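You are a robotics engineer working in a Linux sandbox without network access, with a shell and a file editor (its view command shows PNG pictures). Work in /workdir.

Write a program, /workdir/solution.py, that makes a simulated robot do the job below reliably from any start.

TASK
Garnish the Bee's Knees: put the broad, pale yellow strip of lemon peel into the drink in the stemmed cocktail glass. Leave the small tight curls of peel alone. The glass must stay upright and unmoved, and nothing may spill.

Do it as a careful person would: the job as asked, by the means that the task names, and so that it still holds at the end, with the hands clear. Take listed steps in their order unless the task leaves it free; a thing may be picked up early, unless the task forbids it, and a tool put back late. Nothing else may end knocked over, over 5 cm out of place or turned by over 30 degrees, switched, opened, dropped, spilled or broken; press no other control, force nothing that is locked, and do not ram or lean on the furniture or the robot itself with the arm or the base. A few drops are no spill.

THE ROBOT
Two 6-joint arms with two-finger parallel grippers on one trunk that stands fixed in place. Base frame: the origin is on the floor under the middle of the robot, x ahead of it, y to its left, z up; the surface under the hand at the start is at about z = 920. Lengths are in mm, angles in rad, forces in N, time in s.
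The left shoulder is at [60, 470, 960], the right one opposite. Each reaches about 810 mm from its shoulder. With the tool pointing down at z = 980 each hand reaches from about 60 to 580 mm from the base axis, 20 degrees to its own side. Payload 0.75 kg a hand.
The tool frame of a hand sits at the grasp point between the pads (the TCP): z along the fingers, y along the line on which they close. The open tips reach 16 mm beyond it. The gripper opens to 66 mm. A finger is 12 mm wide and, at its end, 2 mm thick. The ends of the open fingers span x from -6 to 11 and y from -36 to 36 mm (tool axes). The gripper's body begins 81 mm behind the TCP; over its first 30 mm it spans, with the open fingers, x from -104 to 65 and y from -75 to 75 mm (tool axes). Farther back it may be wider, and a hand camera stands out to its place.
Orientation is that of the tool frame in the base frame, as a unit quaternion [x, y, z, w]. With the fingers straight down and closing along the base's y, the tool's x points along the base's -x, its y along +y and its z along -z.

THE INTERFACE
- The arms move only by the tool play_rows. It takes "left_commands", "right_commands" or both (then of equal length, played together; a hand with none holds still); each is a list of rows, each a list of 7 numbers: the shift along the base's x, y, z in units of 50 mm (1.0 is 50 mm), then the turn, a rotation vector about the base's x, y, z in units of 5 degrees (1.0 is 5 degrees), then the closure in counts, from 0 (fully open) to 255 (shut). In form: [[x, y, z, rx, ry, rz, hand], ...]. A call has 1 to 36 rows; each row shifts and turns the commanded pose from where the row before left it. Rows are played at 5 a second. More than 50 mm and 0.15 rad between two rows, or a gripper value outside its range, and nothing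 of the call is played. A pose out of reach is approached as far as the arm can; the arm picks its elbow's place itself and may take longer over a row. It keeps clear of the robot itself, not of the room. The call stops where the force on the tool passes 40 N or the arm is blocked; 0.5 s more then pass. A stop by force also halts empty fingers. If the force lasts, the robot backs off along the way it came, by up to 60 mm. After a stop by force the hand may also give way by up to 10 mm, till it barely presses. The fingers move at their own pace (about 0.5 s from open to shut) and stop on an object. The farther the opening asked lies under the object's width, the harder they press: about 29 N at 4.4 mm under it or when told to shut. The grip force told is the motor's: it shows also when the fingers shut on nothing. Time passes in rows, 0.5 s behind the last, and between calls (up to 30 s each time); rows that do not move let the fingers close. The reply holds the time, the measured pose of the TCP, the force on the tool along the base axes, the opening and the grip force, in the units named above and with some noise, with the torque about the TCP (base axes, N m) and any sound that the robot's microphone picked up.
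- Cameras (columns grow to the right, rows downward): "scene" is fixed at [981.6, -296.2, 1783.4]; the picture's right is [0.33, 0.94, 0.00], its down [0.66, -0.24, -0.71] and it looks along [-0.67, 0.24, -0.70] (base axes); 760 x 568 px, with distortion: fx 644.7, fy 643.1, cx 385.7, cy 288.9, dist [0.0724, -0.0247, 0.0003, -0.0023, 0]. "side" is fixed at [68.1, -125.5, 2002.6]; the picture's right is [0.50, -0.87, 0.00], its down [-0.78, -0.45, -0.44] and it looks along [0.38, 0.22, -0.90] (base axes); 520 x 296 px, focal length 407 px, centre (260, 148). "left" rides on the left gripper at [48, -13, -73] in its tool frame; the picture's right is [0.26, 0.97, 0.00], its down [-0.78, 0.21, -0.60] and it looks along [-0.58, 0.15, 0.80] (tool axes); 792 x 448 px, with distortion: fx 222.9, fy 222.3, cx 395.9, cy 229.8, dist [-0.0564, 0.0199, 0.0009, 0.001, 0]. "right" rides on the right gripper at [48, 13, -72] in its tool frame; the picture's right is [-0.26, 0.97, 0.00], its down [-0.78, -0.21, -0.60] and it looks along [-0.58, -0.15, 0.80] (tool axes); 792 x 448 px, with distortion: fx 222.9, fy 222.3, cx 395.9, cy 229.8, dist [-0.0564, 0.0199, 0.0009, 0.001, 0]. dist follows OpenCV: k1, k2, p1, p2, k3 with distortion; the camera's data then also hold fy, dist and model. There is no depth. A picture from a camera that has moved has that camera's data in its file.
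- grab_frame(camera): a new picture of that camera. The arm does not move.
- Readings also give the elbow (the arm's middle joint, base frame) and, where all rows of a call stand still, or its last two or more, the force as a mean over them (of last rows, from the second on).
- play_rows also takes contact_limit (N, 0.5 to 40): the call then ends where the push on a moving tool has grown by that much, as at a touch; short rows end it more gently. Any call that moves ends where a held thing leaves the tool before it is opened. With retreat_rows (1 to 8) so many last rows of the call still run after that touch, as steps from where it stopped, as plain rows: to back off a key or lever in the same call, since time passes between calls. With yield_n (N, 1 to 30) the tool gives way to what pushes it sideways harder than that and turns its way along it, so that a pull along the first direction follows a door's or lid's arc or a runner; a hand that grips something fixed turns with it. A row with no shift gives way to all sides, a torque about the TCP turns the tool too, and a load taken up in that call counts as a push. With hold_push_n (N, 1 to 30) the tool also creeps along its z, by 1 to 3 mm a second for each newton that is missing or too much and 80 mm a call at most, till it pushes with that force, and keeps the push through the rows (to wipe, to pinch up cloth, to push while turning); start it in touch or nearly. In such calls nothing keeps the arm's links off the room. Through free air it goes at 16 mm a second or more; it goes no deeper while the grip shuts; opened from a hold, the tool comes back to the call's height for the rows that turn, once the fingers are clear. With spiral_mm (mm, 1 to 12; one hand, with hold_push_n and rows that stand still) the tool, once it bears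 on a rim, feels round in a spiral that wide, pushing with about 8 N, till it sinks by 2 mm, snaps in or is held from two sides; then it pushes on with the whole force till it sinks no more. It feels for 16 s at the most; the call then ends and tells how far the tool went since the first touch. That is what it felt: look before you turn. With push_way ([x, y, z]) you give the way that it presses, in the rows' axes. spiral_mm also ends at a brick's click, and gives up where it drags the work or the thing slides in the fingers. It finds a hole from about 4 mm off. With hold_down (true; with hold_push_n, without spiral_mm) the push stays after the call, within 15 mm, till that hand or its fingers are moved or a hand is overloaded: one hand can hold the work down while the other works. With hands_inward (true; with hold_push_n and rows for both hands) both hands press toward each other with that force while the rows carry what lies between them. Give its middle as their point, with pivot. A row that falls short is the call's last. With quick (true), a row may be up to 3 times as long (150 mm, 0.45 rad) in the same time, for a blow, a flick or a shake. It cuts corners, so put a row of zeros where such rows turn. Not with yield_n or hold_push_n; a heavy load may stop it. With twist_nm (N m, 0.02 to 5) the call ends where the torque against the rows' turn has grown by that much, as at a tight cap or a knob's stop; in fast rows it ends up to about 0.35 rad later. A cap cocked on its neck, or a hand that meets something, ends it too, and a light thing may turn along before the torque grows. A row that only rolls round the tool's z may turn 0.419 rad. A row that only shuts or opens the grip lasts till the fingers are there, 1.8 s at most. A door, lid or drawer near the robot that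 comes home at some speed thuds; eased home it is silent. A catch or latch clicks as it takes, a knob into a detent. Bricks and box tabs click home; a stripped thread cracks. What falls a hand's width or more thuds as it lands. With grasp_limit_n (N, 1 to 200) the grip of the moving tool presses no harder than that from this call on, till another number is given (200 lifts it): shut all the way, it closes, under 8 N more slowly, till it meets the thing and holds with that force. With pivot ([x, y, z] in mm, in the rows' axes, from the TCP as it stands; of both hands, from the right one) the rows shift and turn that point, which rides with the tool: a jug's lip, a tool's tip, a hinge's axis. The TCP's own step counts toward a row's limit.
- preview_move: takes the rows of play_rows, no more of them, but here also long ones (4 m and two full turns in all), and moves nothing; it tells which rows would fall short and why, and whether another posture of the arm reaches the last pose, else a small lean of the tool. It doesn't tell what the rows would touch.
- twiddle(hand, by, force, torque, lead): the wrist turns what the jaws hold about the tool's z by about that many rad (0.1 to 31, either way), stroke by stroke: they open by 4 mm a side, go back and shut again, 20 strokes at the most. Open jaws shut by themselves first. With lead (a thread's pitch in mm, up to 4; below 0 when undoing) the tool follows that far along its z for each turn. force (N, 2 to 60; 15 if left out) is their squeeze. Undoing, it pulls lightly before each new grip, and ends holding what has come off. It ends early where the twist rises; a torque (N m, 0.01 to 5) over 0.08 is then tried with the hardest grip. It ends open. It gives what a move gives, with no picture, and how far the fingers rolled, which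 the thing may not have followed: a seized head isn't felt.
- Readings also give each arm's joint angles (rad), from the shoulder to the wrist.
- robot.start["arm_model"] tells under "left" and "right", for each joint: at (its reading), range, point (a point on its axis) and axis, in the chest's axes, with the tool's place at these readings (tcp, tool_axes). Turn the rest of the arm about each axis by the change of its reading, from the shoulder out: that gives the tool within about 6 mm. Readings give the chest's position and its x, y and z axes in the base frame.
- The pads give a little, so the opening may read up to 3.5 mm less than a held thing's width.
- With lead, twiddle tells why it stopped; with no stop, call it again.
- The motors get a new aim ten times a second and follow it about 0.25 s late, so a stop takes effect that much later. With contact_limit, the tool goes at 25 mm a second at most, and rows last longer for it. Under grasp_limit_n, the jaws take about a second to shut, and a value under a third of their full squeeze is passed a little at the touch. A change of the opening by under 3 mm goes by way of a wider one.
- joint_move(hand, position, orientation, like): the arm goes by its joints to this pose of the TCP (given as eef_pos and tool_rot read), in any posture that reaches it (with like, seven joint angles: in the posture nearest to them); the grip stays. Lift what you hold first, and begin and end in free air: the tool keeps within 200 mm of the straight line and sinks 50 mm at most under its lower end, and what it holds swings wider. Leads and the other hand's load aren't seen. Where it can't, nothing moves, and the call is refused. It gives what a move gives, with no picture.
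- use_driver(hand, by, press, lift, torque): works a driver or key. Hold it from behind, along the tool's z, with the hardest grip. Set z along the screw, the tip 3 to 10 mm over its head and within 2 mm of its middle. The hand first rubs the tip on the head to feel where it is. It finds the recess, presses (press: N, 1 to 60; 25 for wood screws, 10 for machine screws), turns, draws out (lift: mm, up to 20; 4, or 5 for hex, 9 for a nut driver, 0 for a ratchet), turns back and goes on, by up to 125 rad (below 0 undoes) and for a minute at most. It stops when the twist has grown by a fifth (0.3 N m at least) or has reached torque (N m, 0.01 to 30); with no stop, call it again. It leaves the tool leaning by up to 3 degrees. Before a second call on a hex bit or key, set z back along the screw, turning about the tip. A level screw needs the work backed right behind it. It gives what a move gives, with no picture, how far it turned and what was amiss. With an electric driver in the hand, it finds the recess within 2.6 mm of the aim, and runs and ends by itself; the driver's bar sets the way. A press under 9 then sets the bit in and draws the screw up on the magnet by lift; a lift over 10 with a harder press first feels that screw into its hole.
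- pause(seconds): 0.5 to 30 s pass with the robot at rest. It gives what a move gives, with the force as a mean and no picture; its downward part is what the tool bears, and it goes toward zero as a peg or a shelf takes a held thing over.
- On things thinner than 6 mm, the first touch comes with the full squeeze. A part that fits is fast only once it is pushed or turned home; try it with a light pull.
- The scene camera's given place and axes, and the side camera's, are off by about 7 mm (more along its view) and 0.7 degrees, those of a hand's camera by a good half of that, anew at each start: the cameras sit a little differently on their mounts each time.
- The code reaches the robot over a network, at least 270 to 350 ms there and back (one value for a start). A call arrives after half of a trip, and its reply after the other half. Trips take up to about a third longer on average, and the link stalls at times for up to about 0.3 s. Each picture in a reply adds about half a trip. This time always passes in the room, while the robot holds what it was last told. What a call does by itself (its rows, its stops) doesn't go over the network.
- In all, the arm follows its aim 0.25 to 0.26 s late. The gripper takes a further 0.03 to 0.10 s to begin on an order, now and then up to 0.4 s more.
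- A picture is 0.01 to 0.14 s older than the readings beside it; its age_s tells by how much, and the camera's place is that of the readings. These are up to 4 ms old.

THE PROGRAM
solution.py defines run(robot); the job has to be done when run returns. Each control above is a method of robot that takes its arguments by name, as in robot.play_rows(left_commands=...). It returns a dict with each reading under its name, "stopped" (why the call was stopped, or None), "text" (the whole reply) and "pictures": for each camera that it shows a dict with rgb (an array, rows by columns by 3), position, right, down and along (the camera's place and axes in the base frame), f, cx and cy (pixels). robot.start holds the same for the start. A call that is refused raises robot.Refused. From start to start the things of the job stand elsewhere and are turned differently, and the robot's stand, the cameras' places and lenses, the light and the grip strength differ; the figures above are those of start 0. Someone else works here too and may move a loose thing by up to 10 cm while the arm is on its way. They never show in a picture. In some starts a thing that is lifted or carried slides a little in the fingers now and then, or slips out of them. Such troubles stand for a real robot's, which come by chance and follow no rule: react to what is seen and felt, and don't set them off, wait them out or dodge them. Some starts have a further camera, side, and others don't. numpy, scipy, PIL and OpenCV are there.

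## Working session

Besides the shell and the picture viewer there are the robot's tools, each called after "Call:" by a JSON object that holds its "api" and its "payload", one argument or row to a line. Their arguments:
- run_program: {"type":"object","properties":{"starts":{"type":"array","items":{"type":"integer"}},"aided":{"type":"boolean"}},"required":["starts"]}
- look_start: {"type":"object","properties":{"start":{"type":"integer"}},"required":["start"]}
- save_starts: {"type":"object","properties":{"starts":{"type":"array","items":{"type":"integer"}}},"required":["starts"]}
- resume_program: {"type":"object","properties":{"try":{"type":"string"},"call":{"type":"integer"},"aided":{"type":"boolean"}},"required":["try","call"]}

Start 0 reads:
time_s: 0.0
left_eef_pos: [300.6, 470.4, 1158.3]
left_tool_rot: [-0.002, 1.0, 0.0, -0.002]
left_ft_force: [-0.8, -0.7, 0.0]
left_moment: [0.01, -0.01, 0.0]
left_width: 66.0
left_grip_force: 0.1
left_joint angles: [-0.002, -0.337, 0.0, 1.585, 0.0, 1.899, 0.002]
left_elbow: [16.9, 470.2, 1263.2]
right_eef_pos: [300.3, -469.8, 1158.4]
right_tool_rot: [0.002, 1.0, 0.001, -0.003]
right_ft_force: [-0.5, -0.1, 0.1]
right_moment: [-0.01, -0.01, -0.03]
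right_width: 66.0
right_grip_force: 0.1
right_joint angles: [0.0, -0.337, 0.0, 1.585, 0.002, 1.901, 0.002]
right_elbow: [17.1, -470.0, 1263.2]
chest position: [-0.0, 0.1, 959.8]
chest axes: [[1.0, 0.0, 0.0], [0.0, 1.0, 0.0], [0.0, 0.0, 1.0]]
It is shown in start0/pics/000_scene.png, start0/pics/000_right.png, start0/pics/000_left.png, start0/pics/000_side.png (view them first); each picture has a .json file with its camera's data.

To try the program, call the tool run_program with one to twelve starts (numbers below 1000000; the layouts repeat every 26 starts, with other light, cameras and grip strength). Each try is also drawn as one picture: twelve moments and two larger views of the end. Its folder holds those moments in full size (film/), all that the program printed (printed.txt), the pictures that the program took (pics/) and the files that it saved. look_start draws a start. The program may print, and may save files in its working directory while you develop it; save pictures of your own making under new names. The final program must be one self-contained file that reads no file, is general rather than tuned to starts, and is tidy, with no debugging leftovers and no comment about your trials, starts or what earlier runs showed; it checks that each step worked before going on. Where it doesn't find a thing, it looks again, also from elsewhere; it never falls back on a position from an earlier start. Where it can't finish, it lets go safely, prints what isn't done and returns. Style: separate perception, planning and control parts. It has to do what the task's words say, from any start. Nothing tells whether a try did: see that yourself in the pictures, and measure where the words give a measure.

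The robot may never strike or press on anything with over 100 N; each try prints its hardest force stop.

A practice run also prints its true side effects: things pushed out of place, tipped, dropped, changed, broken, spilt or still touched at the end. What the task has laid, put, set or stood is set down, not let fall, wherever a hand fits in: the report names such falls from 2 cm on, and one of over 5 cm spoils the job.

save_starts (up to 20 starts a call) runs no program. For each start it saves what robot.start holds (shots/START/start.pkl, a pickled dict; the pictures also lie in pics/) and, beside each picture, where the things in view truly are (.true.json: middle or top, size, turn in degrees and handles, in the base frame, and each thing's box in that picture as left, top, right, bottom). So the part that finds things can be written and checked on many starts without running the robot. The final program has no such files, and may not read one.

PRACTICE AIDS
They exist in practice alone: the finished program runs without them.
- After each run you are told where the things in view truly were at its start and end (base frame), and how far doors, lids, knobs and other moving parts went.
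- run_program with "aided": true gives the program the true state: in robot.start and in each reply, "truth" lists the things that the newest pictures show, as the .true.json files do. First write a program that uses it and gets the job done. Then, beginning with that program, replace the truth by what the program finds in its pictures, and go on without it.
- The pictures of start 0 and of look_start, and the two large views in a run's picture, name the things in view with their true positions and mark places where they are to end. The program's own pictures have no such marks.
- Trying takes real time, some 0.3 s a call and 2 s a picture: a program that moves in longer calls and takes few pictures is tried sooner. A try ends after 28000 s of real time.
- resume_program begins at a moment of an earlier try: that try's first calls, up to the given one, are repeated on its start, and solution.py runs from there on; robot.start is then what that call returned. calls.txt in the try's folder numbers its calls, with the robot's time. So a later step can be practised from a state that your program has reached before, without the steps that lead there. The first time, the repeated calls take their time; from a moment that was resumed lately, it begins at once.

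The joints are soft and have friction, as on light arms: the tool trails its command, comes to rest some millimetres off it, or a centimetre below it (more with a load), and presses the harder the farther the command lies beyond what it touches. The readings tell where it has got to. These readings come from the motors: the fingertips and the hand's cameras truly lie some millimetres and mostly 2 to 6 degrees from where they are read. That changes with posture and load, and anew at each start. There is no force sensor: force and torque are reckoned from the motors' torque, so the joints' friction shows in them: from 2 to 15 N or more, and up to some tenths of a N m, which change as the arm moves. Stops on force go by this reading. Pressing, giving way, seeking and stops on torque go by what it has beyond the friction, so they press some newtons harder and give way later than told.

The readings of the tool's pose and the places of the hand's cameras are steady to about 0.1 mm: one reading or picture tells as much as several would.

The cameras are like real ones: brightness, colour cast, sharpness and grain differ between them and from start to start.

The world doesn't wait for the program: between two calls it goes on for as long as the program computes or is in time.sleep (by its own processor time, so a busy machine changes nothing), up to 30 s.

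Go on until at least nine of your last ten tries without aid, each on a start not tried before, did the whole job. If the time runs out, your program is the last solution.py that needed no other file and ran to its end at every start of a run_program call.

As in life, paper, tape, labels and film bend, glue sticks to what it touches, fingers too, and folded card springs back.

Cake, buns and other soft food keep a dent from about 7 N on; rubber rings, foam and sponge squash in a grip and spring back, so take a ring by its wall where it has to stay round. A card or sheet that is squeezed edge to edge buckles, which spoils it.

```bash
cd /workdir; ls -laR . | head -50; cat start0/pics/*.json; nproc; python -V
```

```text
.:
total 16
drwxr-xr-x  4 agent agent 4096 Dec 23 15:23 .
drwxr-xr-x 22 root  root  4096 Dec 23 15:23 ..
drwxr-xr-x  2 agent agent 4096 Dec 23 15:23 pics
drwxr-xr-x  3 agent agent 4096 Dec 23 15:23 start0

./pics:
total 8
drwxr-xr-x 2 agent agent 4096 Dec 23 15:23 .
drwxr-xr-x 4 agent agent 4096 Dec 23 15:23 ..

./start0:
total 12
drwxr-xr-x 3 agent agent 4096 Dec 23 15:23 .
drwxr-xr-x 4 agent agent 4096 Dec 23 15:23 ..
drwxr-xr-x 2 agent agent 4096 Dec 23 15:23 pics

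./start0/pics:
total 1884
drwxr-xr-x 2 agent agent   4096 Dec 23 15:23 .
drwxr-xr-x 3 agent agent   4096 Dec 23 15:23 ..
-rw-r--r-- 1 agent agent    272 Jan  1  1970 000_left.json
-rw-r--r-- 1 agent agent 482779 Jan  1  1970 000_left.png
-rw-r--r-- 1 agent agent    274 Jan  1  1970 000_right.json
-rw-r--r-- 1 agent agent 529020 Jan  1  1970 000_right.png
-rw-r--r-- 1 agent agent    275 Jan  1  1970 000_scene.json
-rw-r--r-- 1 agent agent 585837 Jan  1  1970 000_scene.png
-rw-r--r-- 1 agent agent    195 Jan  1  1970 000_side.json
-rw-r--r-- 1 agent agent 298605 Jan  1  1970 000_side.png
{"position": [252.2, 458.3, 1231.0], "right": [-0.2605, 0.9655, 0.0018], "down": [0.7773, 0.2086, 0.5936], "along": [0.5727, 0.156, -0.8048], "f": 222.9, "cx": 395.9, "cy": 229.8, "fy": 222.3, "dist": [-0.0564, 0.0199, 0.0009, 0.001, 0], "model": "radial", "age_s": 0.076}{"position": [252.5, -457.7, 1230.9], "right": [0.2584, 0.966, 0.0005], "down": [0.7791, -0.2088, 0.5911], "along": [0.5711, -0.1523, -0.8067], "f": 222.9, "cx": 395.9, "cy": 229.8, "fy": 222.3, "dist": [-0.0564, 0.0199, 0.0009, 0.001, 0], "model": "radial", "age_s": 0.097}{"position": [981.6, -296.2, 1783.4], "right": [0.3346, 0.9424, 0.0], "down": [0.6642, -0.2358, -0.7094], "along": [-0.6685, 0.2373, -0.7048], "f": 644.7, "cx": 385.7, "cy": 288.9, "fy": 643.1, "dist": [0.0724, -0.0247, 0.0003, -0.0023, 0], "model": "radial", "age_s": 0.081}{"position": [68.1, -125.5, 2002.6], "right": [0.4997, -0.8662, 0.0], "down": [-0.7793, -0.4496, -0.4365], "along": [0.3781, 0.2181, -0.8997], "f": 406.6, "cx": 260.0, "cy": 148.0, "age_s": 0.08}2
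Python 3.13.15
```

View /workdir/start0/pics/000_scene.png

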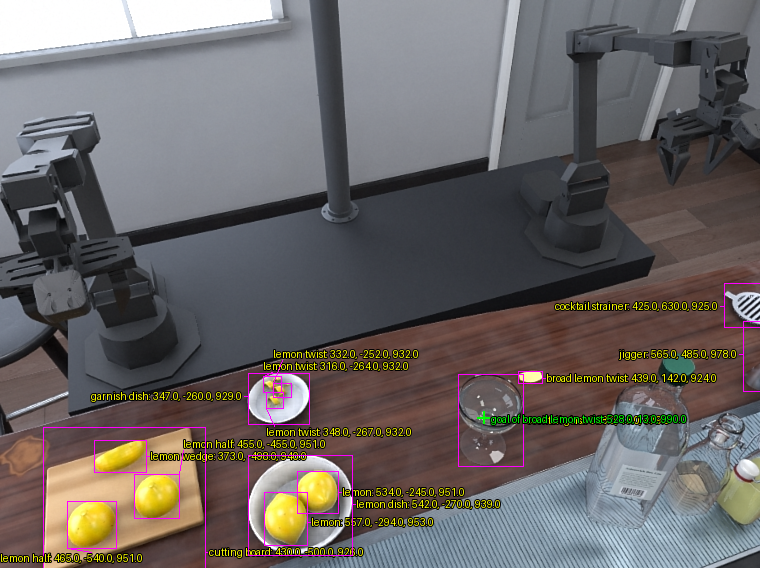

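View /workdir/start0/pics/000_right.png

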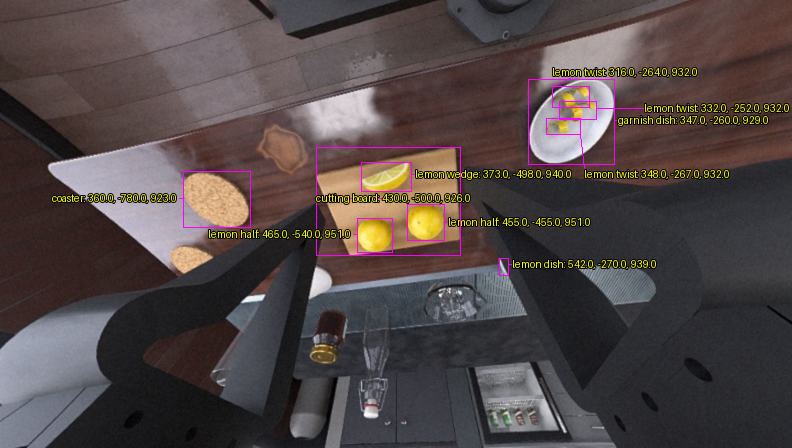

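View /workdir/start0/pics/000_left.png

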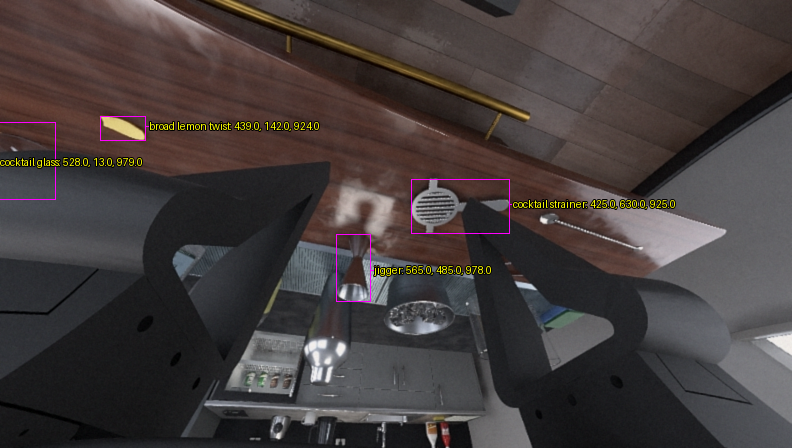

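View /workdir/start0/pics/000_side.png

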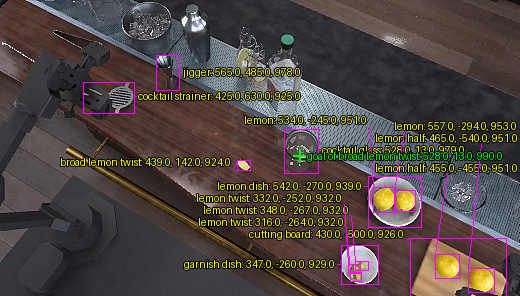

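Call:
{"api": "save_starts", "payload": {
  "starts": [0,1,2,3,4,5,6,7,8,9,10,11,12]
}}

```text
shots/0: start.pkl, pics/000_scene.true.json, pics/000_right.true.json, pics/000_left.true.json, pics/000_side.true.json
shots/1: start.pkl, pics/000_scene.true.json, pics/000_right.true.json, pics/000_left.true.json, pics/000_side.true.json
shots/2: start.pkl, pics/000_scene.true.json, pics/000_right.true.json, pics/000_left.true.json, pics/000_side.true.json
shots/3: start.pkl, pics/000_scene.true.json, pics/000_right.true.json, pics/000_left.true.json, pics/000_side.true.json
shots/4: start.pkl, pics/000_scene.true.json, pics/000_right.true.json, pics/000_left.true.json, pics/000_side.true.json
shots/5: start.pkl, pics/000_scene.true.json, pics/000_right.true.json, pics/000_left.true.json, pics/000_side.true.json
shots/6: start.pkl, pics/000_scene.true.json, pics/000_right.true.json, pics/000_left.true.json, pics/000_side.true.json
shots/7: start.pkl, pics/000_scene.true.json, pics/000_right.true.json, pics/000_left.true.json, pics/000_side.true.json
shots/8: start.pkl, pics/000_scene.true.json, pics/000_right.true.json, pics/000_left.true.json, pics/000_side.true.json
shots/9: start.pkl, pics/000_scene.true.json, pics/000_right.true.json, pics/000_left.true.json, pics/000_side.true.json
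shots/10: start.pkl, pics/000_scene.true.json, pics/000_right.true.json, pics/000_left.true.json, pics/000_side.true.json
shots/11: start.pkl, pics/000_scene.true.json, pics/000_right.true.json, pics/000_left.true.json, pics/000_side.true.json
shots/12: start.pkl, pics/000_scene.true.json, pics/000_right.true.json, pics/000_left.true.json, pics/000_side.true.json
```

```bash
cd /workdir; ls shots/0 shots/0/pics; cat shots/0/pics/000_scene.true.json; echo; python -c "
import pickle
d=pickle.load(open('shots/0/start.pkl','rb'))
for k,v in d.items():
    if k=='pictures':
        for c,p in v.items(): print(c,{a:(b if a!='rgb' else b.shape) for a,b in p.items()})
    else: print(k,repr(v))
"
```

```text
shots/0:
pics
start.pkl

shots/0/pics:
000_left.json
000_left.png
000_left.true.json
000_right.json
000_right.png
000_right.true.json
000_scene.json
000_scene.png
000_scene.true.json
000_side.json
000_side.png
000_side.true.json
{"time_s": 0.0, "things": [{"name": "broad lemon twist", "centre": [439.0, 142.0, 924.0], "size": [30.0, 22.0, 27.0], "yaw": -101.0, "tilt": 38, "foot_top_z": [904.0, 944.0], "box": [518, 371, 542, 383]}, {"name": "cocktail glass", "centre": [528.0, 13.0, 979.0], "size": [89.0, 87.0, 118.0], "yaw": -171.0, "tilt": 0, "foot_top_z": [920.0, 1038.0], "box": [458, 374, 523, 466]}, {"name": "lemon wedge", "centre": [373.0, -498.0, 940.0], "corners": [[384.0, -527.0, 933.0], [373.0, -467.0, 933.0], [357.0, -465.0, 933.0], [370.0, -535.0, 933.0]], "top_z": 957.0, "box": [94, 440, 146, 472]}, {"name": "lemon half", "centre": [455.0, -455.0, 951.0], "size": [58.0, 58.0, 39.0], "yaw": -90.0, "tilt": 0, "foot_top_z": [932.0, 971.0], "box": [134, 474, 179, 518]}, {"name": "cutting board", "centre": [430.0, -500.0, 926.0], "size": [200.0, 160.0, 12.0], "yaw": -90.0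, "tilt": 0, "foot_top_z": [920.0, 932.0], "box": [43, 427, 205, 576]}, {"name": "lemon half", "centre": [465.0, -540.0, 951.0], "size": [58.0, 58.0, 39.0], "yaw": -50.0, "tilt": 0, "foot_top_z": [932.0, 971.0], "box": [67, 501, 116, 548]}, {"name": "cocktail strainer", "centre": [425.0, 630.0, 925.0], "size": [165.0, 112.0, 13.0], "yaw": 110.0, "tilt": 0, "foot_top_z": [918.0, 931.0], "box": [724, 283, 777, 327]}, {"name": "lemon twist", "centre": [316.0, -264.0, 932.0], "size": [31.0, 16.0, 16.0], "yaw": -79.0, "tilt": 75, "foot_top_z": [922.0, 942.0], "box": [263, 376, 281, 392]}, {"name": "lemon twist", "centre": [348.0, -267.0, 932.0], "size": [31.0, 16.0, 16.0], "yaw": -90.0, "tilt": 132, "foot_top_z": [921.0, 943.0], "box": [266, 392, 283, 408]}, {"name": "lemon twist", "centre": [332.0, -252.0, 932.0], "size": [31.0, 16.0, 16.0], "yaw": -89.0, "tilt": 97, "foot_top_z": [923.0, 941.0], "box": [273, 383, 291, 397]}, {"name": "garnish dish", "centre": [347.0, -260.0, 929.0], "size": [96.0, 94.0, 17.0], "yaw": -90.0, "tilt": 0, "foot_top_z": [920.0, 937.0], "box": [248, 373, 309, 424]}, {"name": "jigger", "centre": [565.0, 485.0, 978.0], "size": [51.0, 50.0, 117.0], "yaw": -90.0, "tilt": 0, "foot_top_z": [920.0, 1037.0], "box": [743, 321, 778, 391]}, {"name": "lemon", "centre": [557.0, -294.0, 953.0], "corners": [[589.0, -294.0, 940.0], [557.0, -267.0, 955.0], [524.0, -296.0, 963.0], [554.0, -321.0, 953.0]], "top_z": 979.0, "box": [264, 492, 307, 545]}, {"name": "lemon", "centre": [534.0, -245.0, 951.0], "corners": [[561.0, -236.0, 958.0], [522.0, -220.0, 952.0], [506.0, -254.0, 936.0], [544.0, -269.0, 954.0]], "top_z": 977.0, "box": [297, 471, 338, 513]}, {"name": "lemon dish", "centre": [542.0, -270.0, 939.0], "size": [140.0, 136.0, 38.0], "yaw": -90.0, "tilt": 0,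 "foot_top_z": [920.0, 958.0], "box": [248, 455, 352, 555]}, {"name": "coaster", "centre": [360.0, -780.0, 923.0], "size": [100.0, 100.0, 6.0], "yaw": -85.0, "tilt": 0, "foot_top_z": [920.0, 926.0]}]}
stopped None
text 'time_s: 0.0\nleft_eef_pos: [300.6, 470.4, 1158.3]\nleft_tool_rot: [-0.002, 1.0, 0.0, -0.002]\nleft_ft_force: [-0.8, -0.7, 0.0]\nleft_moment: [0.01, -0.01, 0.0]\nleft_width: 66.0\nleft_grip_force: 0.1\nleft_joint angles: [-0.002, -0.337, 0.0, 1.585, 0.0, 1.899, 0.002]\nleft_elbow: [16.9, 470.2, 1263.2]\nright_eef_pos: [300.3, -469.8, 1158.4]\nright_tool_rot: [0.002, 1.0, 0.001, -0.003]\nright_ft_force: [-0.5, -0.1, 0.1]\nright_moment: [-0.01, -0.01, -0.03]\nright_width: 66.0\nright_grip_force: 0.1\nright_joint angles: [0.0, -0.337, 0.0, 1.585, 0.002, 1.901, 0.002]\nright_elbow: [17.1, -470.0, 1263.2]\nchest position: [-0.0, 0.1, 959.8]\nchest axes: [[1.0, 0.0, 0.0], [0.0, 1.0, 0.0], [0.0, 0.0, 1.0]]'
time_s 0.0
left_eef_pos [300.6, 470.4, 1158.3]
left_tool_rot [-0.002, 1.0, 0.0, -0.002]
left_ft_force [-0.8, -0.7, 0.0]
left_moment [0.01, -0.01, 0.0]
left_width 66.0
left_grip_force 0.1
left_joint angles [-0.002, -0.337, 0.0, 1.585, 0.0, 1.899, 0.002]
left_elbow [16.9, 470.2, 1263.2]
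right_eef_pos [300.3, -469.8, 1158.4]
right_tool_rot [0.002, 1.0, 0.001, -0.003]
right_ft_force [-0.5, -0.1, 0.1]
right_moment [-0.01, -0.01, -0.03]
right_width 66.0
right_grip_force 0.1
right_joint angles [0.0, -0.337, 0.0, 1.585, 0.002, 1.901, 0.002]
right_elbow [17.1, -470.0, 1263.2]
chest position [-0.0, 0.1, 959.8]
chest axes [[1.0, 0.0, 0.0], [0.0, 1.0, 0.0], [0.0, 0.0, 1.0]]
scene {'position': array([ 981.6, -296.2, 1783.4]), 'right': array([0.3346, 0.9424, 0.    ]), 'down': array([ 0.6642, -0.2358, -0.7094]), 'along': array([-0.6685,  0.2373, -0.7048]), 'f': 644.7, 'cx': 385.7, 'cy': 288.9, 'fy': 643.1, 'dist': array([ 0.0724, -0.0247,  0.0003, -0.0023,  0.    ]), 'model': 'radial', 'age_s': 0.081, 'rgb': (568, 760, 3)}
right {'position': array([ 252.5, -457.7, 1230.9]), 'right': array([2.584e-01, 9.660e-01, 5.000e-04]), 'down': array([ 0.7791, -0.2088,  0.5911]), 'along': array([ 0.5711, -0.1523, -0.8067]), 'f': 222.9, 'cx': 395.9, 'cy': 229.8, 'fy': 222.3, 'dist': array([-0.0564,  0.0199,  0.0009,  0.001 ,  0.    ]), 'model': 'radial', 'age_s': 0.097, 'rgb': (448, 792, 3)}
left {'position': array([ 252.2,  458.3, 1231. ]), 'right': array([-0.2605,  0.9655,  0.0018]), 'down': array([0.7773, 0.2086, 0.5936]), 'along': array([ 0.5727,  0.156 , -0.8048]), 'f': 222.9, 'cx': 395.9, 'cy': 229.8, 'fy': 222.3, 'dist': array([-0.0564,  0.0199,  0.0009,  0.001 ,  0.    ]), 'model': 'radial', 'age_s': 0.076, 'rgb': (448, 792, 3)}
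side {'position': array([  68.1, -125.5, 2002.6]), 'right': array([ 0.4997, -0.8662,  0.    ]), 'down': array([-0.7793, -0.4496, -0.4365]), 'along': array([ 0.3781,  0.2181, -0.8997]), 'f': 406.6, 'cx': 260.0, 'cy': 148.0, 'age_s': 0.08, 'rgb': (296, 520, 3)}
arm_model {'left': {'at': [-0.00209, -0.33702, 0.0, 1.58476, 0.00035, 1.89874, 0.00122], 'range': [[-3.05433, 3.05433], [-1.81514, 1.22173], [0.0, 0.0], [0.03491, 3.10669], [-3.05433, 3.05433], [-1.8326, 2.19911], [-3.05433, 3.05433]], 'point': [[60.0, 470.0, -48.0], [60.0, 470.0, 0.0], [60.0, 470.0, 0.0], [17.0, 469.9, 302.8], [206.6, 470.3, 366.3], [301.5, 470.5, 398.1], [301.0, 470.4, 293.3]], 'axis': [[0.0, 0.0, -1.0], [-0.002, 1.0, 0.0], [0.0, 0.0, 0.0], [-0.002, 1.0, 0.0], [-0.9482, -0.0019, -0.3175], [-0.0019, 1.0, -0.0004], [0.0048, 0.0004, 1.0]], 'slides': [False, False, False, False, False, False, False], 'tcp': [300.6, 470.4, 198.3], 'tool_axes': [[-1.0, -0.0038, 0.004], [-0.0038, 1.0, -0.0004], [-0.004, -0.0004, -1.0]]}, 'right': {'at': [-0.00087, -0.33685, 0.0, 1.58476, 0.00192, 1.90101, 0.00244], 'range': [[-3.05433, 3.05433], [-1.81514, 1.22173], [0.0, 0.0], [0.03491, 3.10669], [-3.05433, 3.05433], [-1.8326, 2.19911], [-3.05433, 3.05433]], 'point': [[60.0, -470.0, -48.1], [60.0, -470.0, 0.0], [60.0, -470.0, 0.0], [17.0, -470.0, 302.8], [206.7, -470.1, 366.3], [301.5, -470.2, 398.0], [300.8, -470.0, 293.3]], 'axis': [[0.0, 0.0, 1.0], [0.0008, 1.0, 0.0], [0.0, 0.0, 0.0], [0.0008, 1.0, 0.0], [0.9483, -0.0007, 0.3173], [0.0002, 1.0, 0.0018], [-0.0073, 0.0018, -1.0]], 'slides': [False, False, False, False, False, False, False], 'tcp': [300.2, -469.8, 198.3], 'tool_axes': [[-1.0, 0.0034, 0.0065], [0.0034, 1.0, 0.0018], [-0.0065, 0.0018, -1.0]]}}
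```

```bash
cd /workdir; cat > tr.py <<'E'
import json,glob,sys,pickle
for s in sorted(int(p.split('/')[1]) for p in glob.glob('shots/*')):
    T={}
    d=pickle.load(open(f'shots/{s}/start.pkl','rb'))
    for f in glob.glob(f'shots/{s}/pics/*.true.json'):
        j=json.load(open(f))
        j=j['things'] if isinstance(j,dict) else j
        for t in j:
            if 'broad' in t['name'] or 'cocktail glass' in t['name']:
                T.setdefault(t['name'],[{k:v for k,v in t.items() if k not in('box','name')}]).append(f.split('_')[-1][:-10])
    print(s,list(d['pictures']),d['left_eef_pos'],d['right_eef_pos'],d['pictures']['scene']['position'])
    for k,v in T.items(): print('    ',k,v)
E
python tr.py
```

```text
0 ['scene', 'right', 'left', 'side'] [300.6, 470.4, 1158.3] [300.3, -469.8, 1158.4] [ 981.6 -296.2 1783.4]
     broad lemon twist [{'centre': [439.0, 142.0, 924.0], 'size': [30.0, 22.0, 27.0], 'yaw': -101.0, 'tilt': 38, 'foot_top_z': [904.0, 944.0]}, 'side', 'scene', 'right', 'left']
     cocktail glass [{'centre': [528.0, 13.0, 979.0], 'size': [89.0, 87.0, 118.0], 'yaw': -171.0, 'tilt': 0, 'foot_top_z': [920.0, 1038.0]}, 'side', 'scene', 'right', 'left']
1 ['scene', 'right', 'left', 'side'] [300.5, 469.6, 1157.6] [300.5, -470.0, 1158.1] [ 545.9 -634.4 1799.3]
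     broad lemon twist [{'centre': [471.0, 139.0, 924.0], 'size': [30.0, 22.0, 27.0], 'yaw': -79.0, 'tilt': 38, 'foot_top_z': [904.0, 944.0]}, 'side', 'scene', 'right', 'left']
     cocktail glass [{'centre': [518.0, -14.0, 979.0], 'size': [89.0, 87.0, 118.0], 'yaw': -170.0, 'tilt': 0, 'foot_top_z': [920.0, 1038.0]}, 'side', 'scene', 'right', 'left']
2 ['scene', 'right', 'left', 'side'] [300.7, 469.9, 1157.6] [300.2, -470.4, 1158.3] [ 809.3  632.8 1795.8]
     broad lemon twist [{'centre': [633.0, 182.0, 924.0], 'size': [30.0, 22.0, 27.0], 'yaw': 48.0, 'tilt': 38, 'foot_top_z': [904.0, 944.0]}, 'side', 'scene', 'right', 'left']
     cocktail glass [{'centre': [651.0, -162.0, 979.0], 'size': [89.0, 87.0, 118.0], 'yaw': -33.0, 'tilt': 0, 'foot_top_z': [920.0, 1038.0]}, 'side', 'scene', 'right', 'left']
3 ['scene', 'right', 'left', 'side'] [300.7, 470.5, 1158.7] [300.5, -469.7, 1158.6] [ 647.5 -583.9 1792.2]
     broad lemon twist [{'centre': [334.0, 151.0, 924.0], 'size': [30.0, 22.0, 27.0], 'yaw': 180.0, 'tilt': 38, 'foot_top_z': [904.0, 944.0]}, 'side', 'scene', 'right', 'left']
     cocktail glass [{'centre': [573.0, -114.0, 979.0], 'size': [89.0, 87.0, 118.0], 'yaw': 133.0, 'tilt': 0, 'foot_top_z': [920.0, 1038.0]}, 'side', 'scene', 'right', 'left']
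4 ['scene', 'right', 'left', 'side'] [300.5, 469.8, 1158.5] [300.3, -470.2, 1158.2] [ -61.4 -586.6 1646.6]
     broad lemon twist [{'centre': [588.0, -2.0, 924.0], 'size': [30.0, 22.0, 27.0], 'yaw': -158.0, 'tilt': 38, 'foot_top_z': [904.0, 944.0]}, 'side', 'scene', 'right', 'left']
     cocktail glass [{'centre': [624.0, -233.0, 979.0], 'size': [89.0, 87.0, 118.0], 'yaw': -107.0, 'tilt': 0, 'foot_top_z': [920.0, 1038.0]}, 'side', 'scene', 'right', 'left']
5 ['scene', 'right', 'left', 'side'] [300.5, 470.0, 1158.7] [300.8, -470.2, 1158.3] [ 993.4 -380.2 1646.2]
     broad lemon twist [{'centre': [356.0, 64.0, 924.0], 'size': [30.0, 22.0, 27.0], 'yaw': 136.0, 'tilt': 38, 'foot_top_z': [904.0, 944.0]}, 'side', 'scene', 'right', 'left']
     cocktail glass [{'centre': [490.0, 160.0, 979.0], 'size': [89.0, 87.0, 118.0], 'yaw': -63.0, 'tilt': 0, 'foot_top_z': [920.0, 1038.0]}, 'side', 'scene', 'right', 'left']
6 ['scene', 'right', 'left', 'side'] [273.8, 224.9, 1225.8] [300.5, -470.5, 1158.4] [ 226.8 -707.5 1748.1]
     broad lemon twist [{'centre': [415.0, 218.0, 924.0], 'size': [30.0, 22.0, 27.0], 'yaw': 81.0, 'tilt': 38, 'foot_top_z': [904.0, 944.0]}, 'side', 'scene', 'right', 'left']
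     cocktail glass [{'centre': [467.0, 132.0, 979.0], 'size': [89.0, 87.0, 118.0], 'yaw': 175.0, 'tilt': 0, 'foot_top_z': [920.0, 1038.0]}, 'side', 'scene', 'right', 'left']
7 ['scene', 'right', 'left', 'side'] [300.0, 292.0, 1225.6] [300.5, -470.3, 1158.9] [ 926.  -143.7 1769.2]
     broad lemon twist [{'centre': [415.0, 199.0, 924.0], 'size': [30.0, 22.0, 27.0], 'yaw': 31.0, 'tilt': 38, 'foot_top_z': [904.0, 944.0]}, 'side', 'scene', 'right', 'left']
     cocktail glass [{'centre': [498.0, 91.0, 979.0], 'size': [89.0, 87.0, 118.0], 'yaw': 134.0, 'tilt': 0, 'foot_top_z': [920.0, 1038.0]}, 'side', 'scene', 'right', 'left']
8 ['scene', 'right', 'left', 'side'] [300.5, 470.7, 1158.0] [300.5, -469.9, 1157.9] [1028.2  573.4 1606.1]
     broad lemon twist [{'centre': [447.0, 115.0, 924.0], 'size': [30.0, 22.0, 27.0], 'yaw': 129.0, 'tilt': 38, 'foot_top_z': [904.0, 944.0]}, 'side', 'scene', 'right', 'left']
     cocktail glass [{'centre': [650.0, -129.0, 979.0], 'size': [89.0, 87.0, 118.0], 'yaw': -17.0, 'tilt': 0, 'foot_top_z': [920.0, 1038.0]}, 'side', 'scene', 'right', 'left']
9 ['scene', 'right', 'left', 'side'] [278.2, 220.2, 1225.6] [300.1, -470.6, 1158.4] [1099.2 -385.8 1648.4]
     broad lemon twist [{'centre': [563.0, 223.0, 924.0], 'size': [30.0, 22.0, 27.0], 'yaw': 79.0, 'tilt': 38, 'foot_top_z': [904.0, 944.0]}, 'side', 'scene', 'right', 'left']
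     cocktail glass [{'centre': [571.0, 3.0, 979.0], 'size': [89.0, 87.0, 118.0], 'yaw': 17.0, 'tilt': 0, 'foot_top_z': [920.0, 1038.0]}, 'side', 'scene', 'right', 'left']
10 ['scene', 'right', 'left', 'side'] [278.1, 219.7, 1225.5] [300.6, -470.2, 1158.4] [1011.6 -107.6 1712.4]
     broad lemon twist [{'centre': [485.0, 204.0, 924.0], 'size': [30.0, 22.0, 27.0], 'yaw': -66.0, 'tilt': 38, 'foot_top_z': [904.0, 944.0]}, 'side', 'scene', 'right', 'left']
     cocktail glass [{'centre': [456.0, 107.0, 979.0], 'size': [89.0, 87.0, 118.0], 'yaw': 146.0, 'tilt': 0, 'foot_top_z': [920.0, 1038.0]}, 'side', 'scene', 'right', 'left']
11 ['scene', 'right', 'left', 'side'] [300.5, 470.1, 1158.1] [300.2, -470.7, 1158.8] [ 863.3  228.3 1856.8]
     broad lemon twist [{'centre': [378.0, 124.0, 924.0], 'size': [30.0, 22.0, 27.0], 'yaw': -84.0, 'tilt': 38, 'foot_top_z': [904.0, 944.0]}, 'side', 'scene', 'right', 'left']
     cocktail glass [{'centre': [477.0, 68.0, 979.0], 'size': [89.0, 87.0, 118.0], 'yaw': -41.0, 'tilt': 0, 'foot_top_z': [920.0, 1038.0]}, 'side', 'scene', 'right', 'left']
12 ['scene', 'right', 'left', 'side'] [278.5, 219.0, 1225.3] [300.5, -470.1, 1158.9] [ 908.6  547.4 1624.7]
     broad lemon twist [{'centre': [480.0, 328.0, 924.0], 'size': [30.0, 22.0, 27.0], 'yaw': -127.0, 'tilt': 38, 'foot_top_z': [904.0, 944.0]}, 'side', 'scene', 'right', 'left']
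     cocktail glass [{'centre': [594.0, -48.0, 979.0], 'size': [89.0, 87.0, 118.0], 'yaw': 146.0, 'tilt': 0, 'foot_top_z': [920.0, 1038.0]}, 'side', 'scene', 'right', 'left']
```

```bash
cd /workdir; mkdir -p v; cat > mont.py <<'E'
import pickle,cv2,numpy as np,sys
def L(s): return pickle.load(open(f'shots/{s}/start.pkl','rb'))
ims=[]
for s in range(13):
    p=L(s)['pictures']
    print(s,{c:(p[c]['rgb'].shape,round(p[c]['f']),list(p[c]['position'])) for c in p if c in('scene','side')})
    im=p['scene']['rgb'][:,:,::-1].copy(); cv2.putText(im,str(s),(10,30),0,1,(0,0,255),2)
    ims.append(cv2.resize(im,(760,568)))
for k in range(3):
    a=ims[1+4*k:5+4*k]
    cv2.imwrite(f'v/m{k}.png',np.vstack([np.hstack(a[:2]),np.hstack(a[2:])]))
E
python mont.py
```

```text
0 {'scene': ((568, 760, 3), 645, [np.float64(981.6), np.float64(-296.2), np.float64(1783.4)]), 'side': ((296, 520, 3), 407, [np.float64(68.1), np.float64(-125.5), np.float64(2002.6)])}
1 {'scene': ((568, 760, 3), 616, [np.float64(545.9), np.float64(-634.4), np.float64(1799.3)]), 'side': ((296, 520, 3), 407, [np.float64(687.7), np.float64(38.1), np.float64(2021.0)])}
2 {'scene': ((568, 760, 3), 717, [np.float64(809.3), np.float64(632.8), np.float64(1795.8)]), 'side': ((296, 520, 3), 407, [np.float64(818.0), np.float64(-20.1), np.float64(2049.7)])}
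3 {'scene': ((568, 760, 3), 760, [np.float64(647.5), np.float64(-583.9), np.float64(1792.2)]), 'side': ((296, 520, 3), 407, [np.float64(610.3), np.float64(101.2), np.float64(2021.7)])}
4 {'scene': ((568, 760, 3), 733, [np.float64(-61.4), np.float64(-586.6), np.float64(1646.6)]), 'side': ((296, 520, 3), 407, [np.float64(732.2), np.float64(184.0), np.float64(2045.2)])}
5 {'scene': ((568, 760, 3), 641, [np.float64(993.4), np.float64(-380.2), np.float64(1646.2)]), 'side': ((296, 520, 3), 397, [np.float64(-25.8), np.float64(-5.5), np.float64(1985.6)])}
6 {'scene': ((568, 760, 3), 760, [np.float64(226.8), np.float64(-707.5), np.float64(1748.1)]), 'side': ((296, 520, 3), 407, [np.float64(644.1), np.float64(-14.7), np.float64(1940.6)])}
7 {'scene': ((568, 760, 3), 664, [np.float64(926.0), np.float64(-143.7), np.float64(1769.2)]), 'side': ((296, 520, 3), 407, [np.float64(267.4), np.float64(10.0), np.float64(1972.1)])}
8 {'scene': ((568, 760, 3), 658, [np.float64(1028.2), np.float64(573.4), np.float64(1606.1)]), 'side': ((296, 520, 3), 401, [np.float64(616.3), np.float64(-20.1), np.float64(2066.6)])}
9 {'scene': ((568, 760, 3), 683, [np.float64(1099.2), np.float64(-385.8), np.float64(1648.4)]), 'side': ((296, 520, 3), 407, [np.float64(600.5), np.float64(-82.0), np.float64(1996.2)])}
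10 {'scene': ((568, 760, 3), 704, [np.float64(1011.6), np.float64(-107.6), np.float64(1712.4)]), 'side': ((296, 520, 3), 407, [np.float64(719.3), np.float64(-3.3), np.float64(2295.2)])}
11 {'scene': ((568, 760, 3), 614, [np.float64(863.3), np.float64(228.3), np.float64(1856.8)]), 'side': ((296, 520, 3), 407, [np.float64(-126.2), np.float64(-53.0), np.float64(2320.4)])}
12 {'scene': ((568, 760, 3), 677, [np.float64(908.6), np.float64(547.4), np.float64(1624.7)]), 'side': ((296, 520, 3), 381, [np.float64(528.7), np.float64(-87.7), np.float64(2043.1)])}
```

View /workdir/v/m0.png

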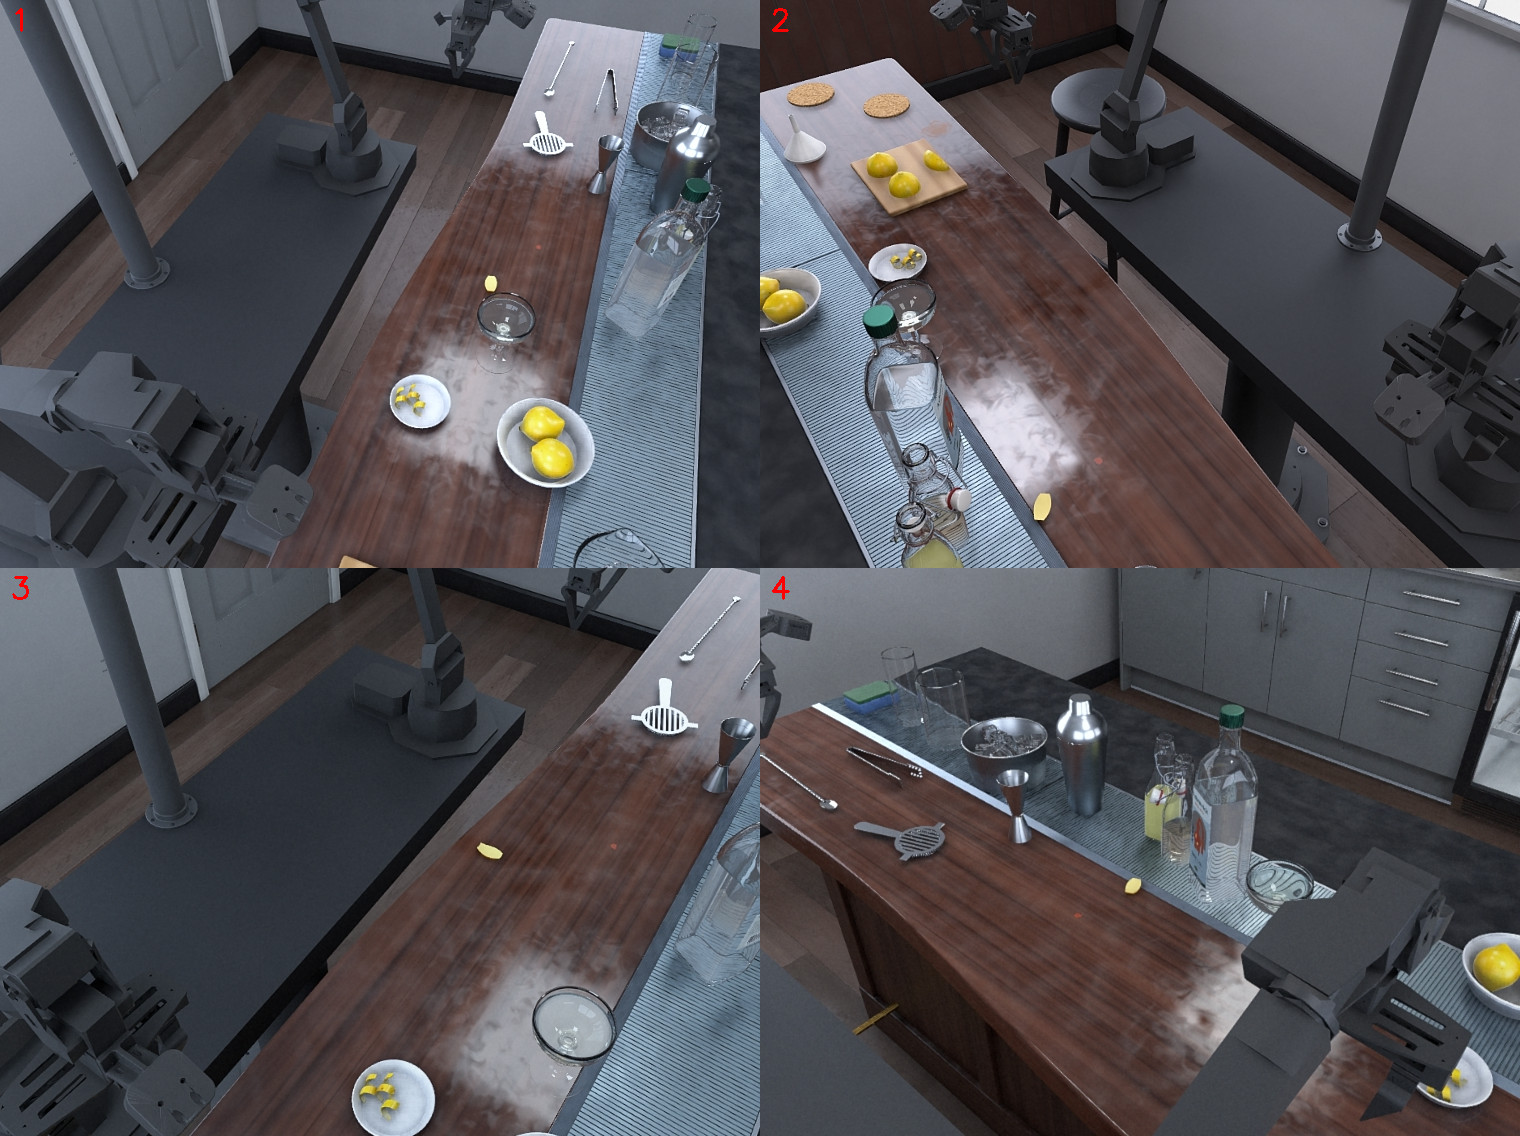

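View /workdir/v/m1.png

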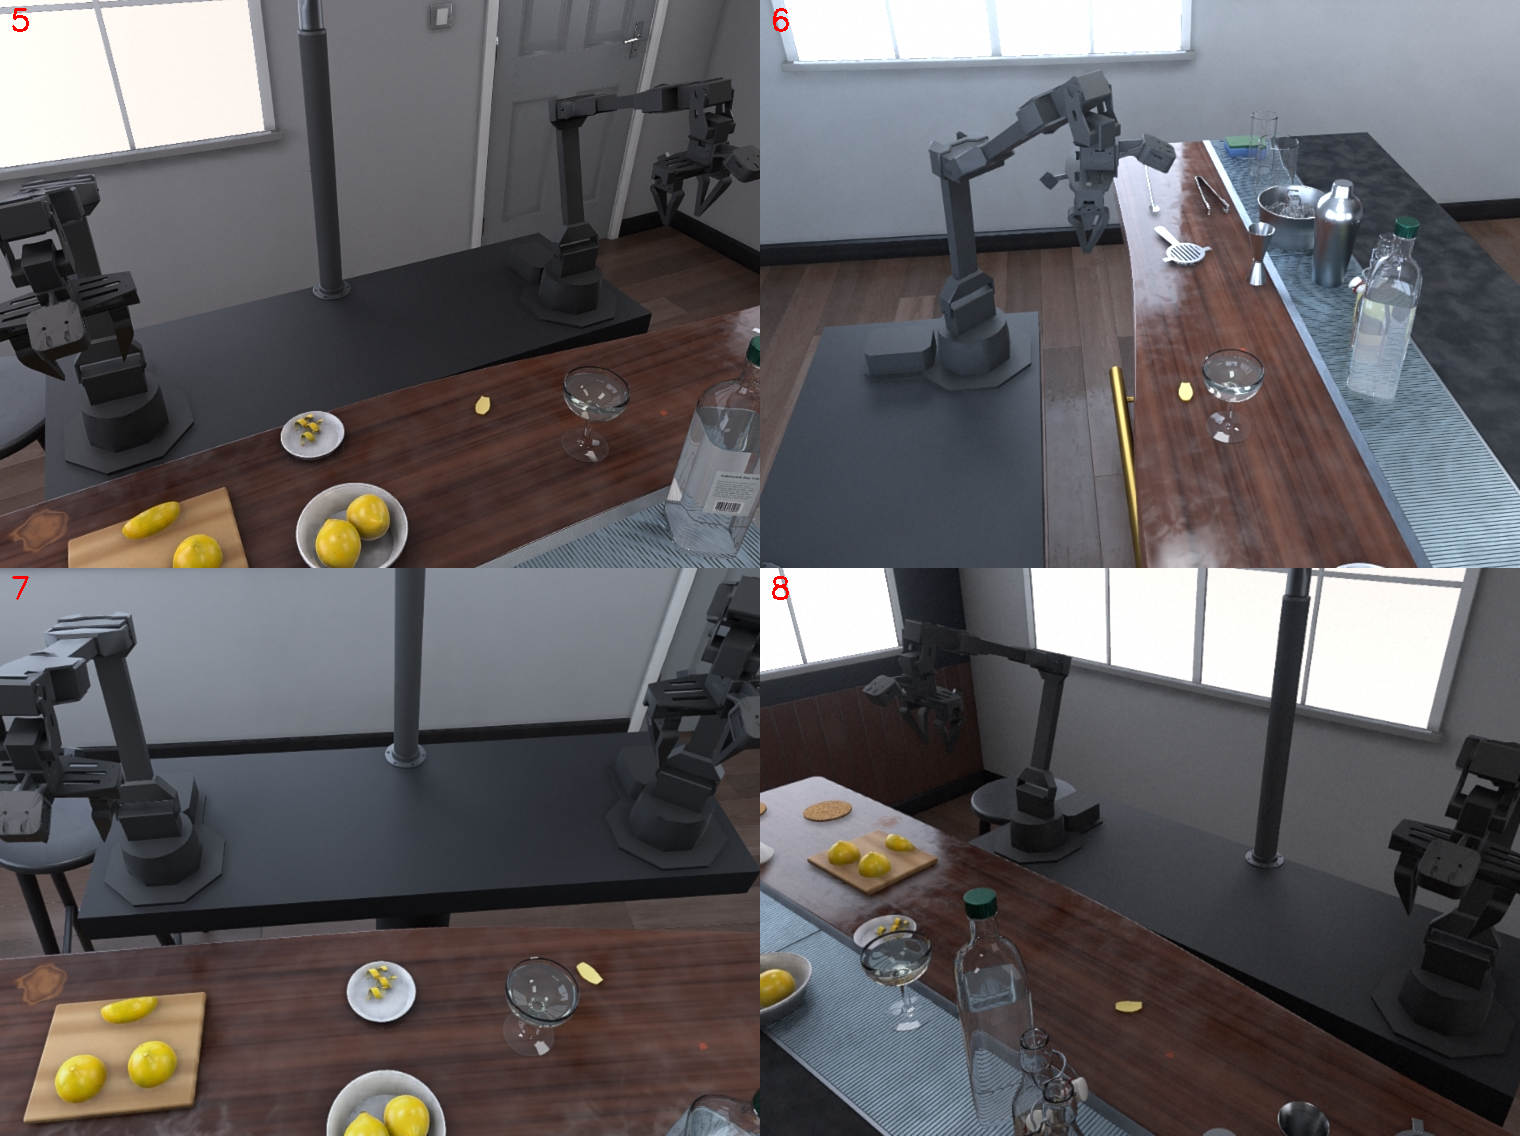

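View /workdir/v/m2.png

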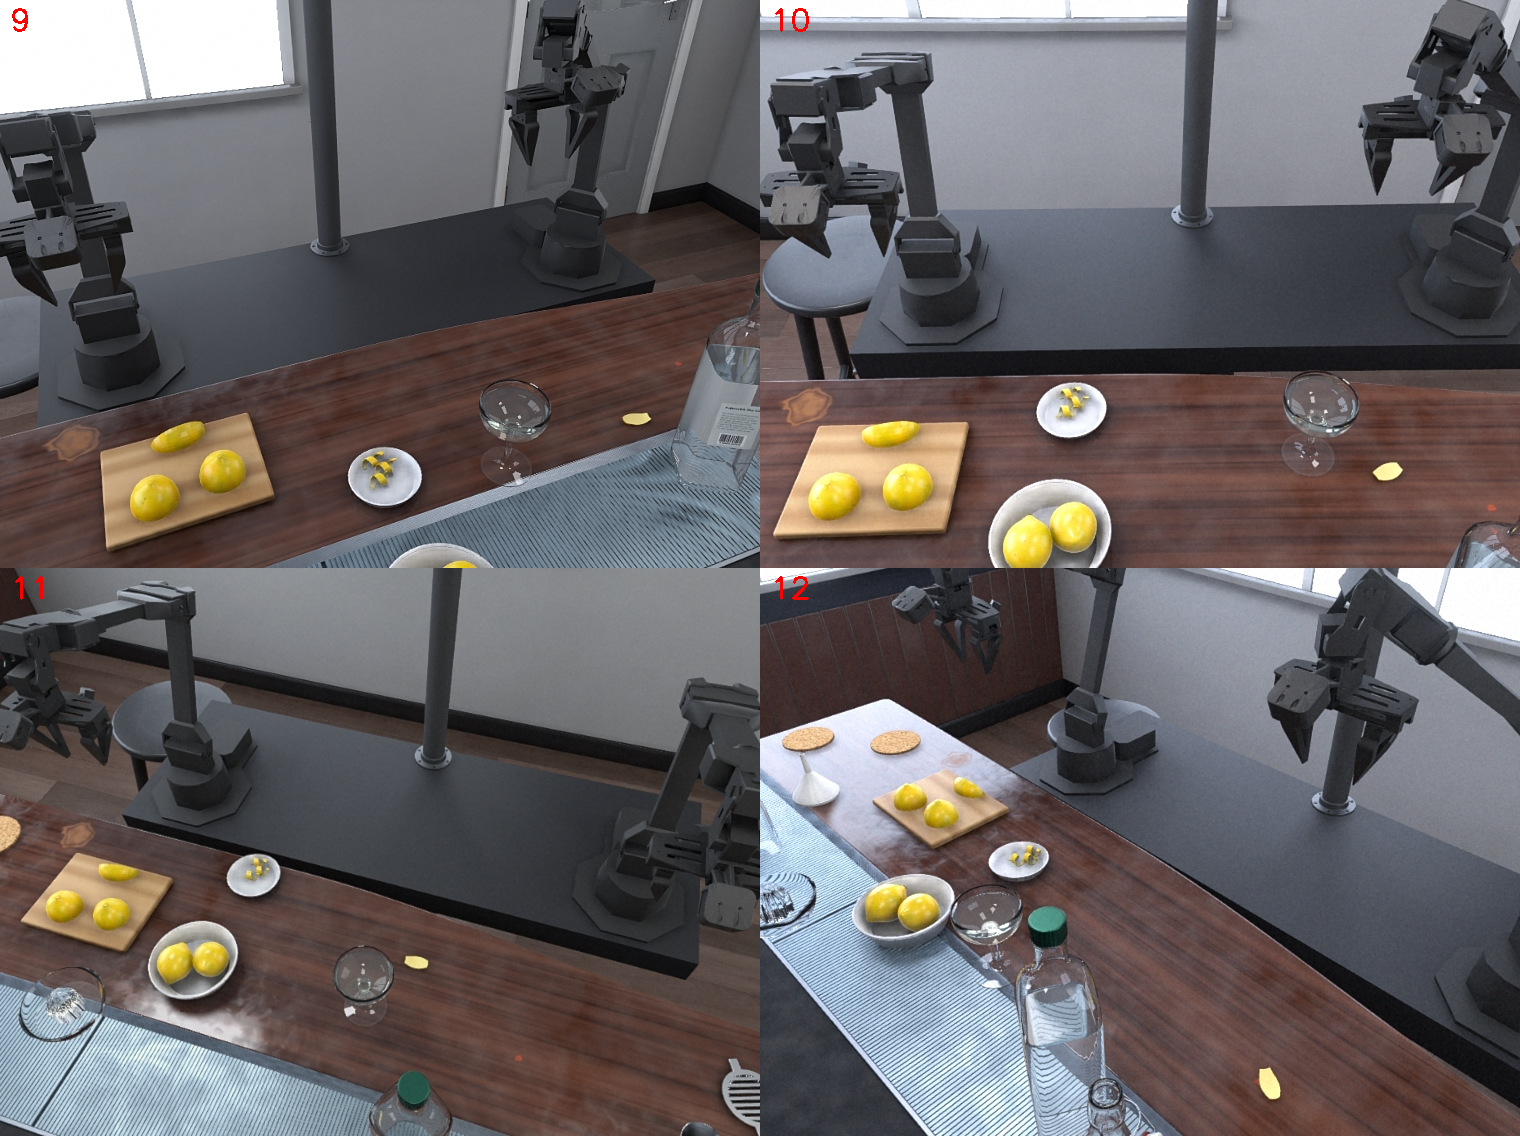

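```bash
cd /workdir; cat > tr2.py <<'E'
import json,glob,sys,pickle,numpy as np
for s in sorted(int(p.split('/')[1]) for p in glob.glob('shots/*')):
    T={}
    for f in glob.glob(f'shots/{s}/pics/*.true.json'):
        for t in json.load(open(f))['things']:
            c=t.get('centre') or t.get('top')
            T[(t['name'],tuple(int(x) for x in c))]=t
    print(s,'; '.join(f"{n}{c[:2]}" for (n,c) in sorted(T) if n not in('lemon','lemon twist','lemon half','lemon wedge','coaster')))
E
python tr2.py
python - <<'E'
import pickle,cv2,numpy as np,json
rows=[]
for s in range(13):
    p=pickle.load(open(f'/workdir/shots/{s}/start.pkl','rb'))['pictures']
    r=[]
    for c in ('scene','side','left'):
        T=json.load(open(f'/workdir/shots/{s}/pics/000_{c}.true.json'))['things']
        t=[t for t in T if 'broad' in t['name'] and 'box' in t]
        if not t: r.append(np.zeros((160,160,3),np.uint8)); continue
        b=t[0]['box']; cx,cy=(b[0]+b[2])/2,(b[1]+b[3])/2
        im=cv2.getRectSubPix(p[c]['rgb'],(40,40),(cx,cy))
        r.append(cv2.resize(im[:,:,::-1],(160,160),interpolation=cv2.INTER_CUBIC))
    rows.append(np.vstack(r))
rows.append(rows[0]*0)
cv2.imwrite('/workdir/v/a.png',np.vstack([np.hstack(rows[:7]),np.hstack(rows[7:])]))
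E
```

```text
0 broad lemon twist(439, 142); cocktail glass(528, 13); cocktail strainer(425, 630); cutting board(430, -500); garnish dish(347, -260); jigger(565, 485); lemon dish(542, -270)
1 broad lemon twist(471, 139); cocktail glass(518, -14); cocktail strainer(475, 630); cutting board(480, -500); garnish dish(425, -148); jigger(615, 485); small funnel(615, -710)
2 bar spoon(460, 830); broad lemon twist(633, 182); cocktail glass(651, -162); cocktail strainer(475, 530); cutting board(480, -600); garnish dish(601, -360); ice cube(679, 551); ice cube(695, 518); jigger(615, 385)
3 broad lemon twist(334, 151); cocktail glass(573, -114); cocktail strainer(425, 630); cutting board(430, -500); empty swing-top bottle stopper(705, -595); garnish dish(432, -260); jigger(565, 485); shaker lid(705, 465); small funnel(565, -710)
4 bar spoon(410, 680); broad lemon twist(588, -2); cocktail glass(624, -233); cocktail strainer(425, 380); cutting board(430, -750); garnish dish(566, -510); ice cube(641, 431); ice cube(660, 416); ice cube(666, 384); ice tongs(548, 606); jigger(565, 235)
5 broad lemon twist(356, 64); cocktail glass(490, 160); cocktail strainer(425, 680); cutting board(430, -450); garnish dish(311, -210); jigger(565, 535); lemon dish(506, -220); small funnel(565, -660)
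6 broad lemon twist(415, 218); cocktail glass(467, 132); cutting board(480, -450); garnish dish(358, -210); lemon dish(553, -220); lemon reamer(678, -375); small funnel(615, -660)
7 broad lemon twist(415, 199); cocktail glass(498, 91); cutting board(480, -450); gin bottle cap(720, 195); small funnel(615, -660)
8 broad lemon twist(447, 115); cocktail glass(650, -129); cocktail strainer(425, 580); cutting board(430, -550); garnish dish(564, -310); ice cube(629, 601); ice cube(645, 568); ice cube(666, 584); jigger(565, 435); shaker lid(705, 415)
9 broad lemon twist(563, 223); cocktail glass(571, 3); cutting board(430, -400); empty swing-top bottle(705, -495); empty swing-top bottle bail(705, -495); empty swing-top bottle lever(712, -495); empty swing-top bottle stopper(705, -495); gin bottle(670, 245); gin bottle cap(670, 245); small funnel(565, -610)
10 broad lemon twist(485, 204); cocktail glass(456, 107); cutting board(480, -450); garnish dish(386, -210); gin bottle cap(720, 195); lemon dish(581, -220); small funnel(615, -660)
11 broad lemon twist(378, 124); cocktail glass(477, 68); cocktail strainer(425, 680); cutting board(430, -450); garnish dish(302, -210); jigger(565, 535); lemon dish(497, -220); small funnel(565, -660)
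12 broad lemon twist(480, 328); cocktail glass(594, -48); cutting board(430, -450); empty swing-top bottle bail(705, -545); empty swing-top bottle lever(712, -545); empty swing-top bottle stopper(705, -545); garnish dish(434, -210); gin bottle cap(670, 195); small funnel(565, -660)
```

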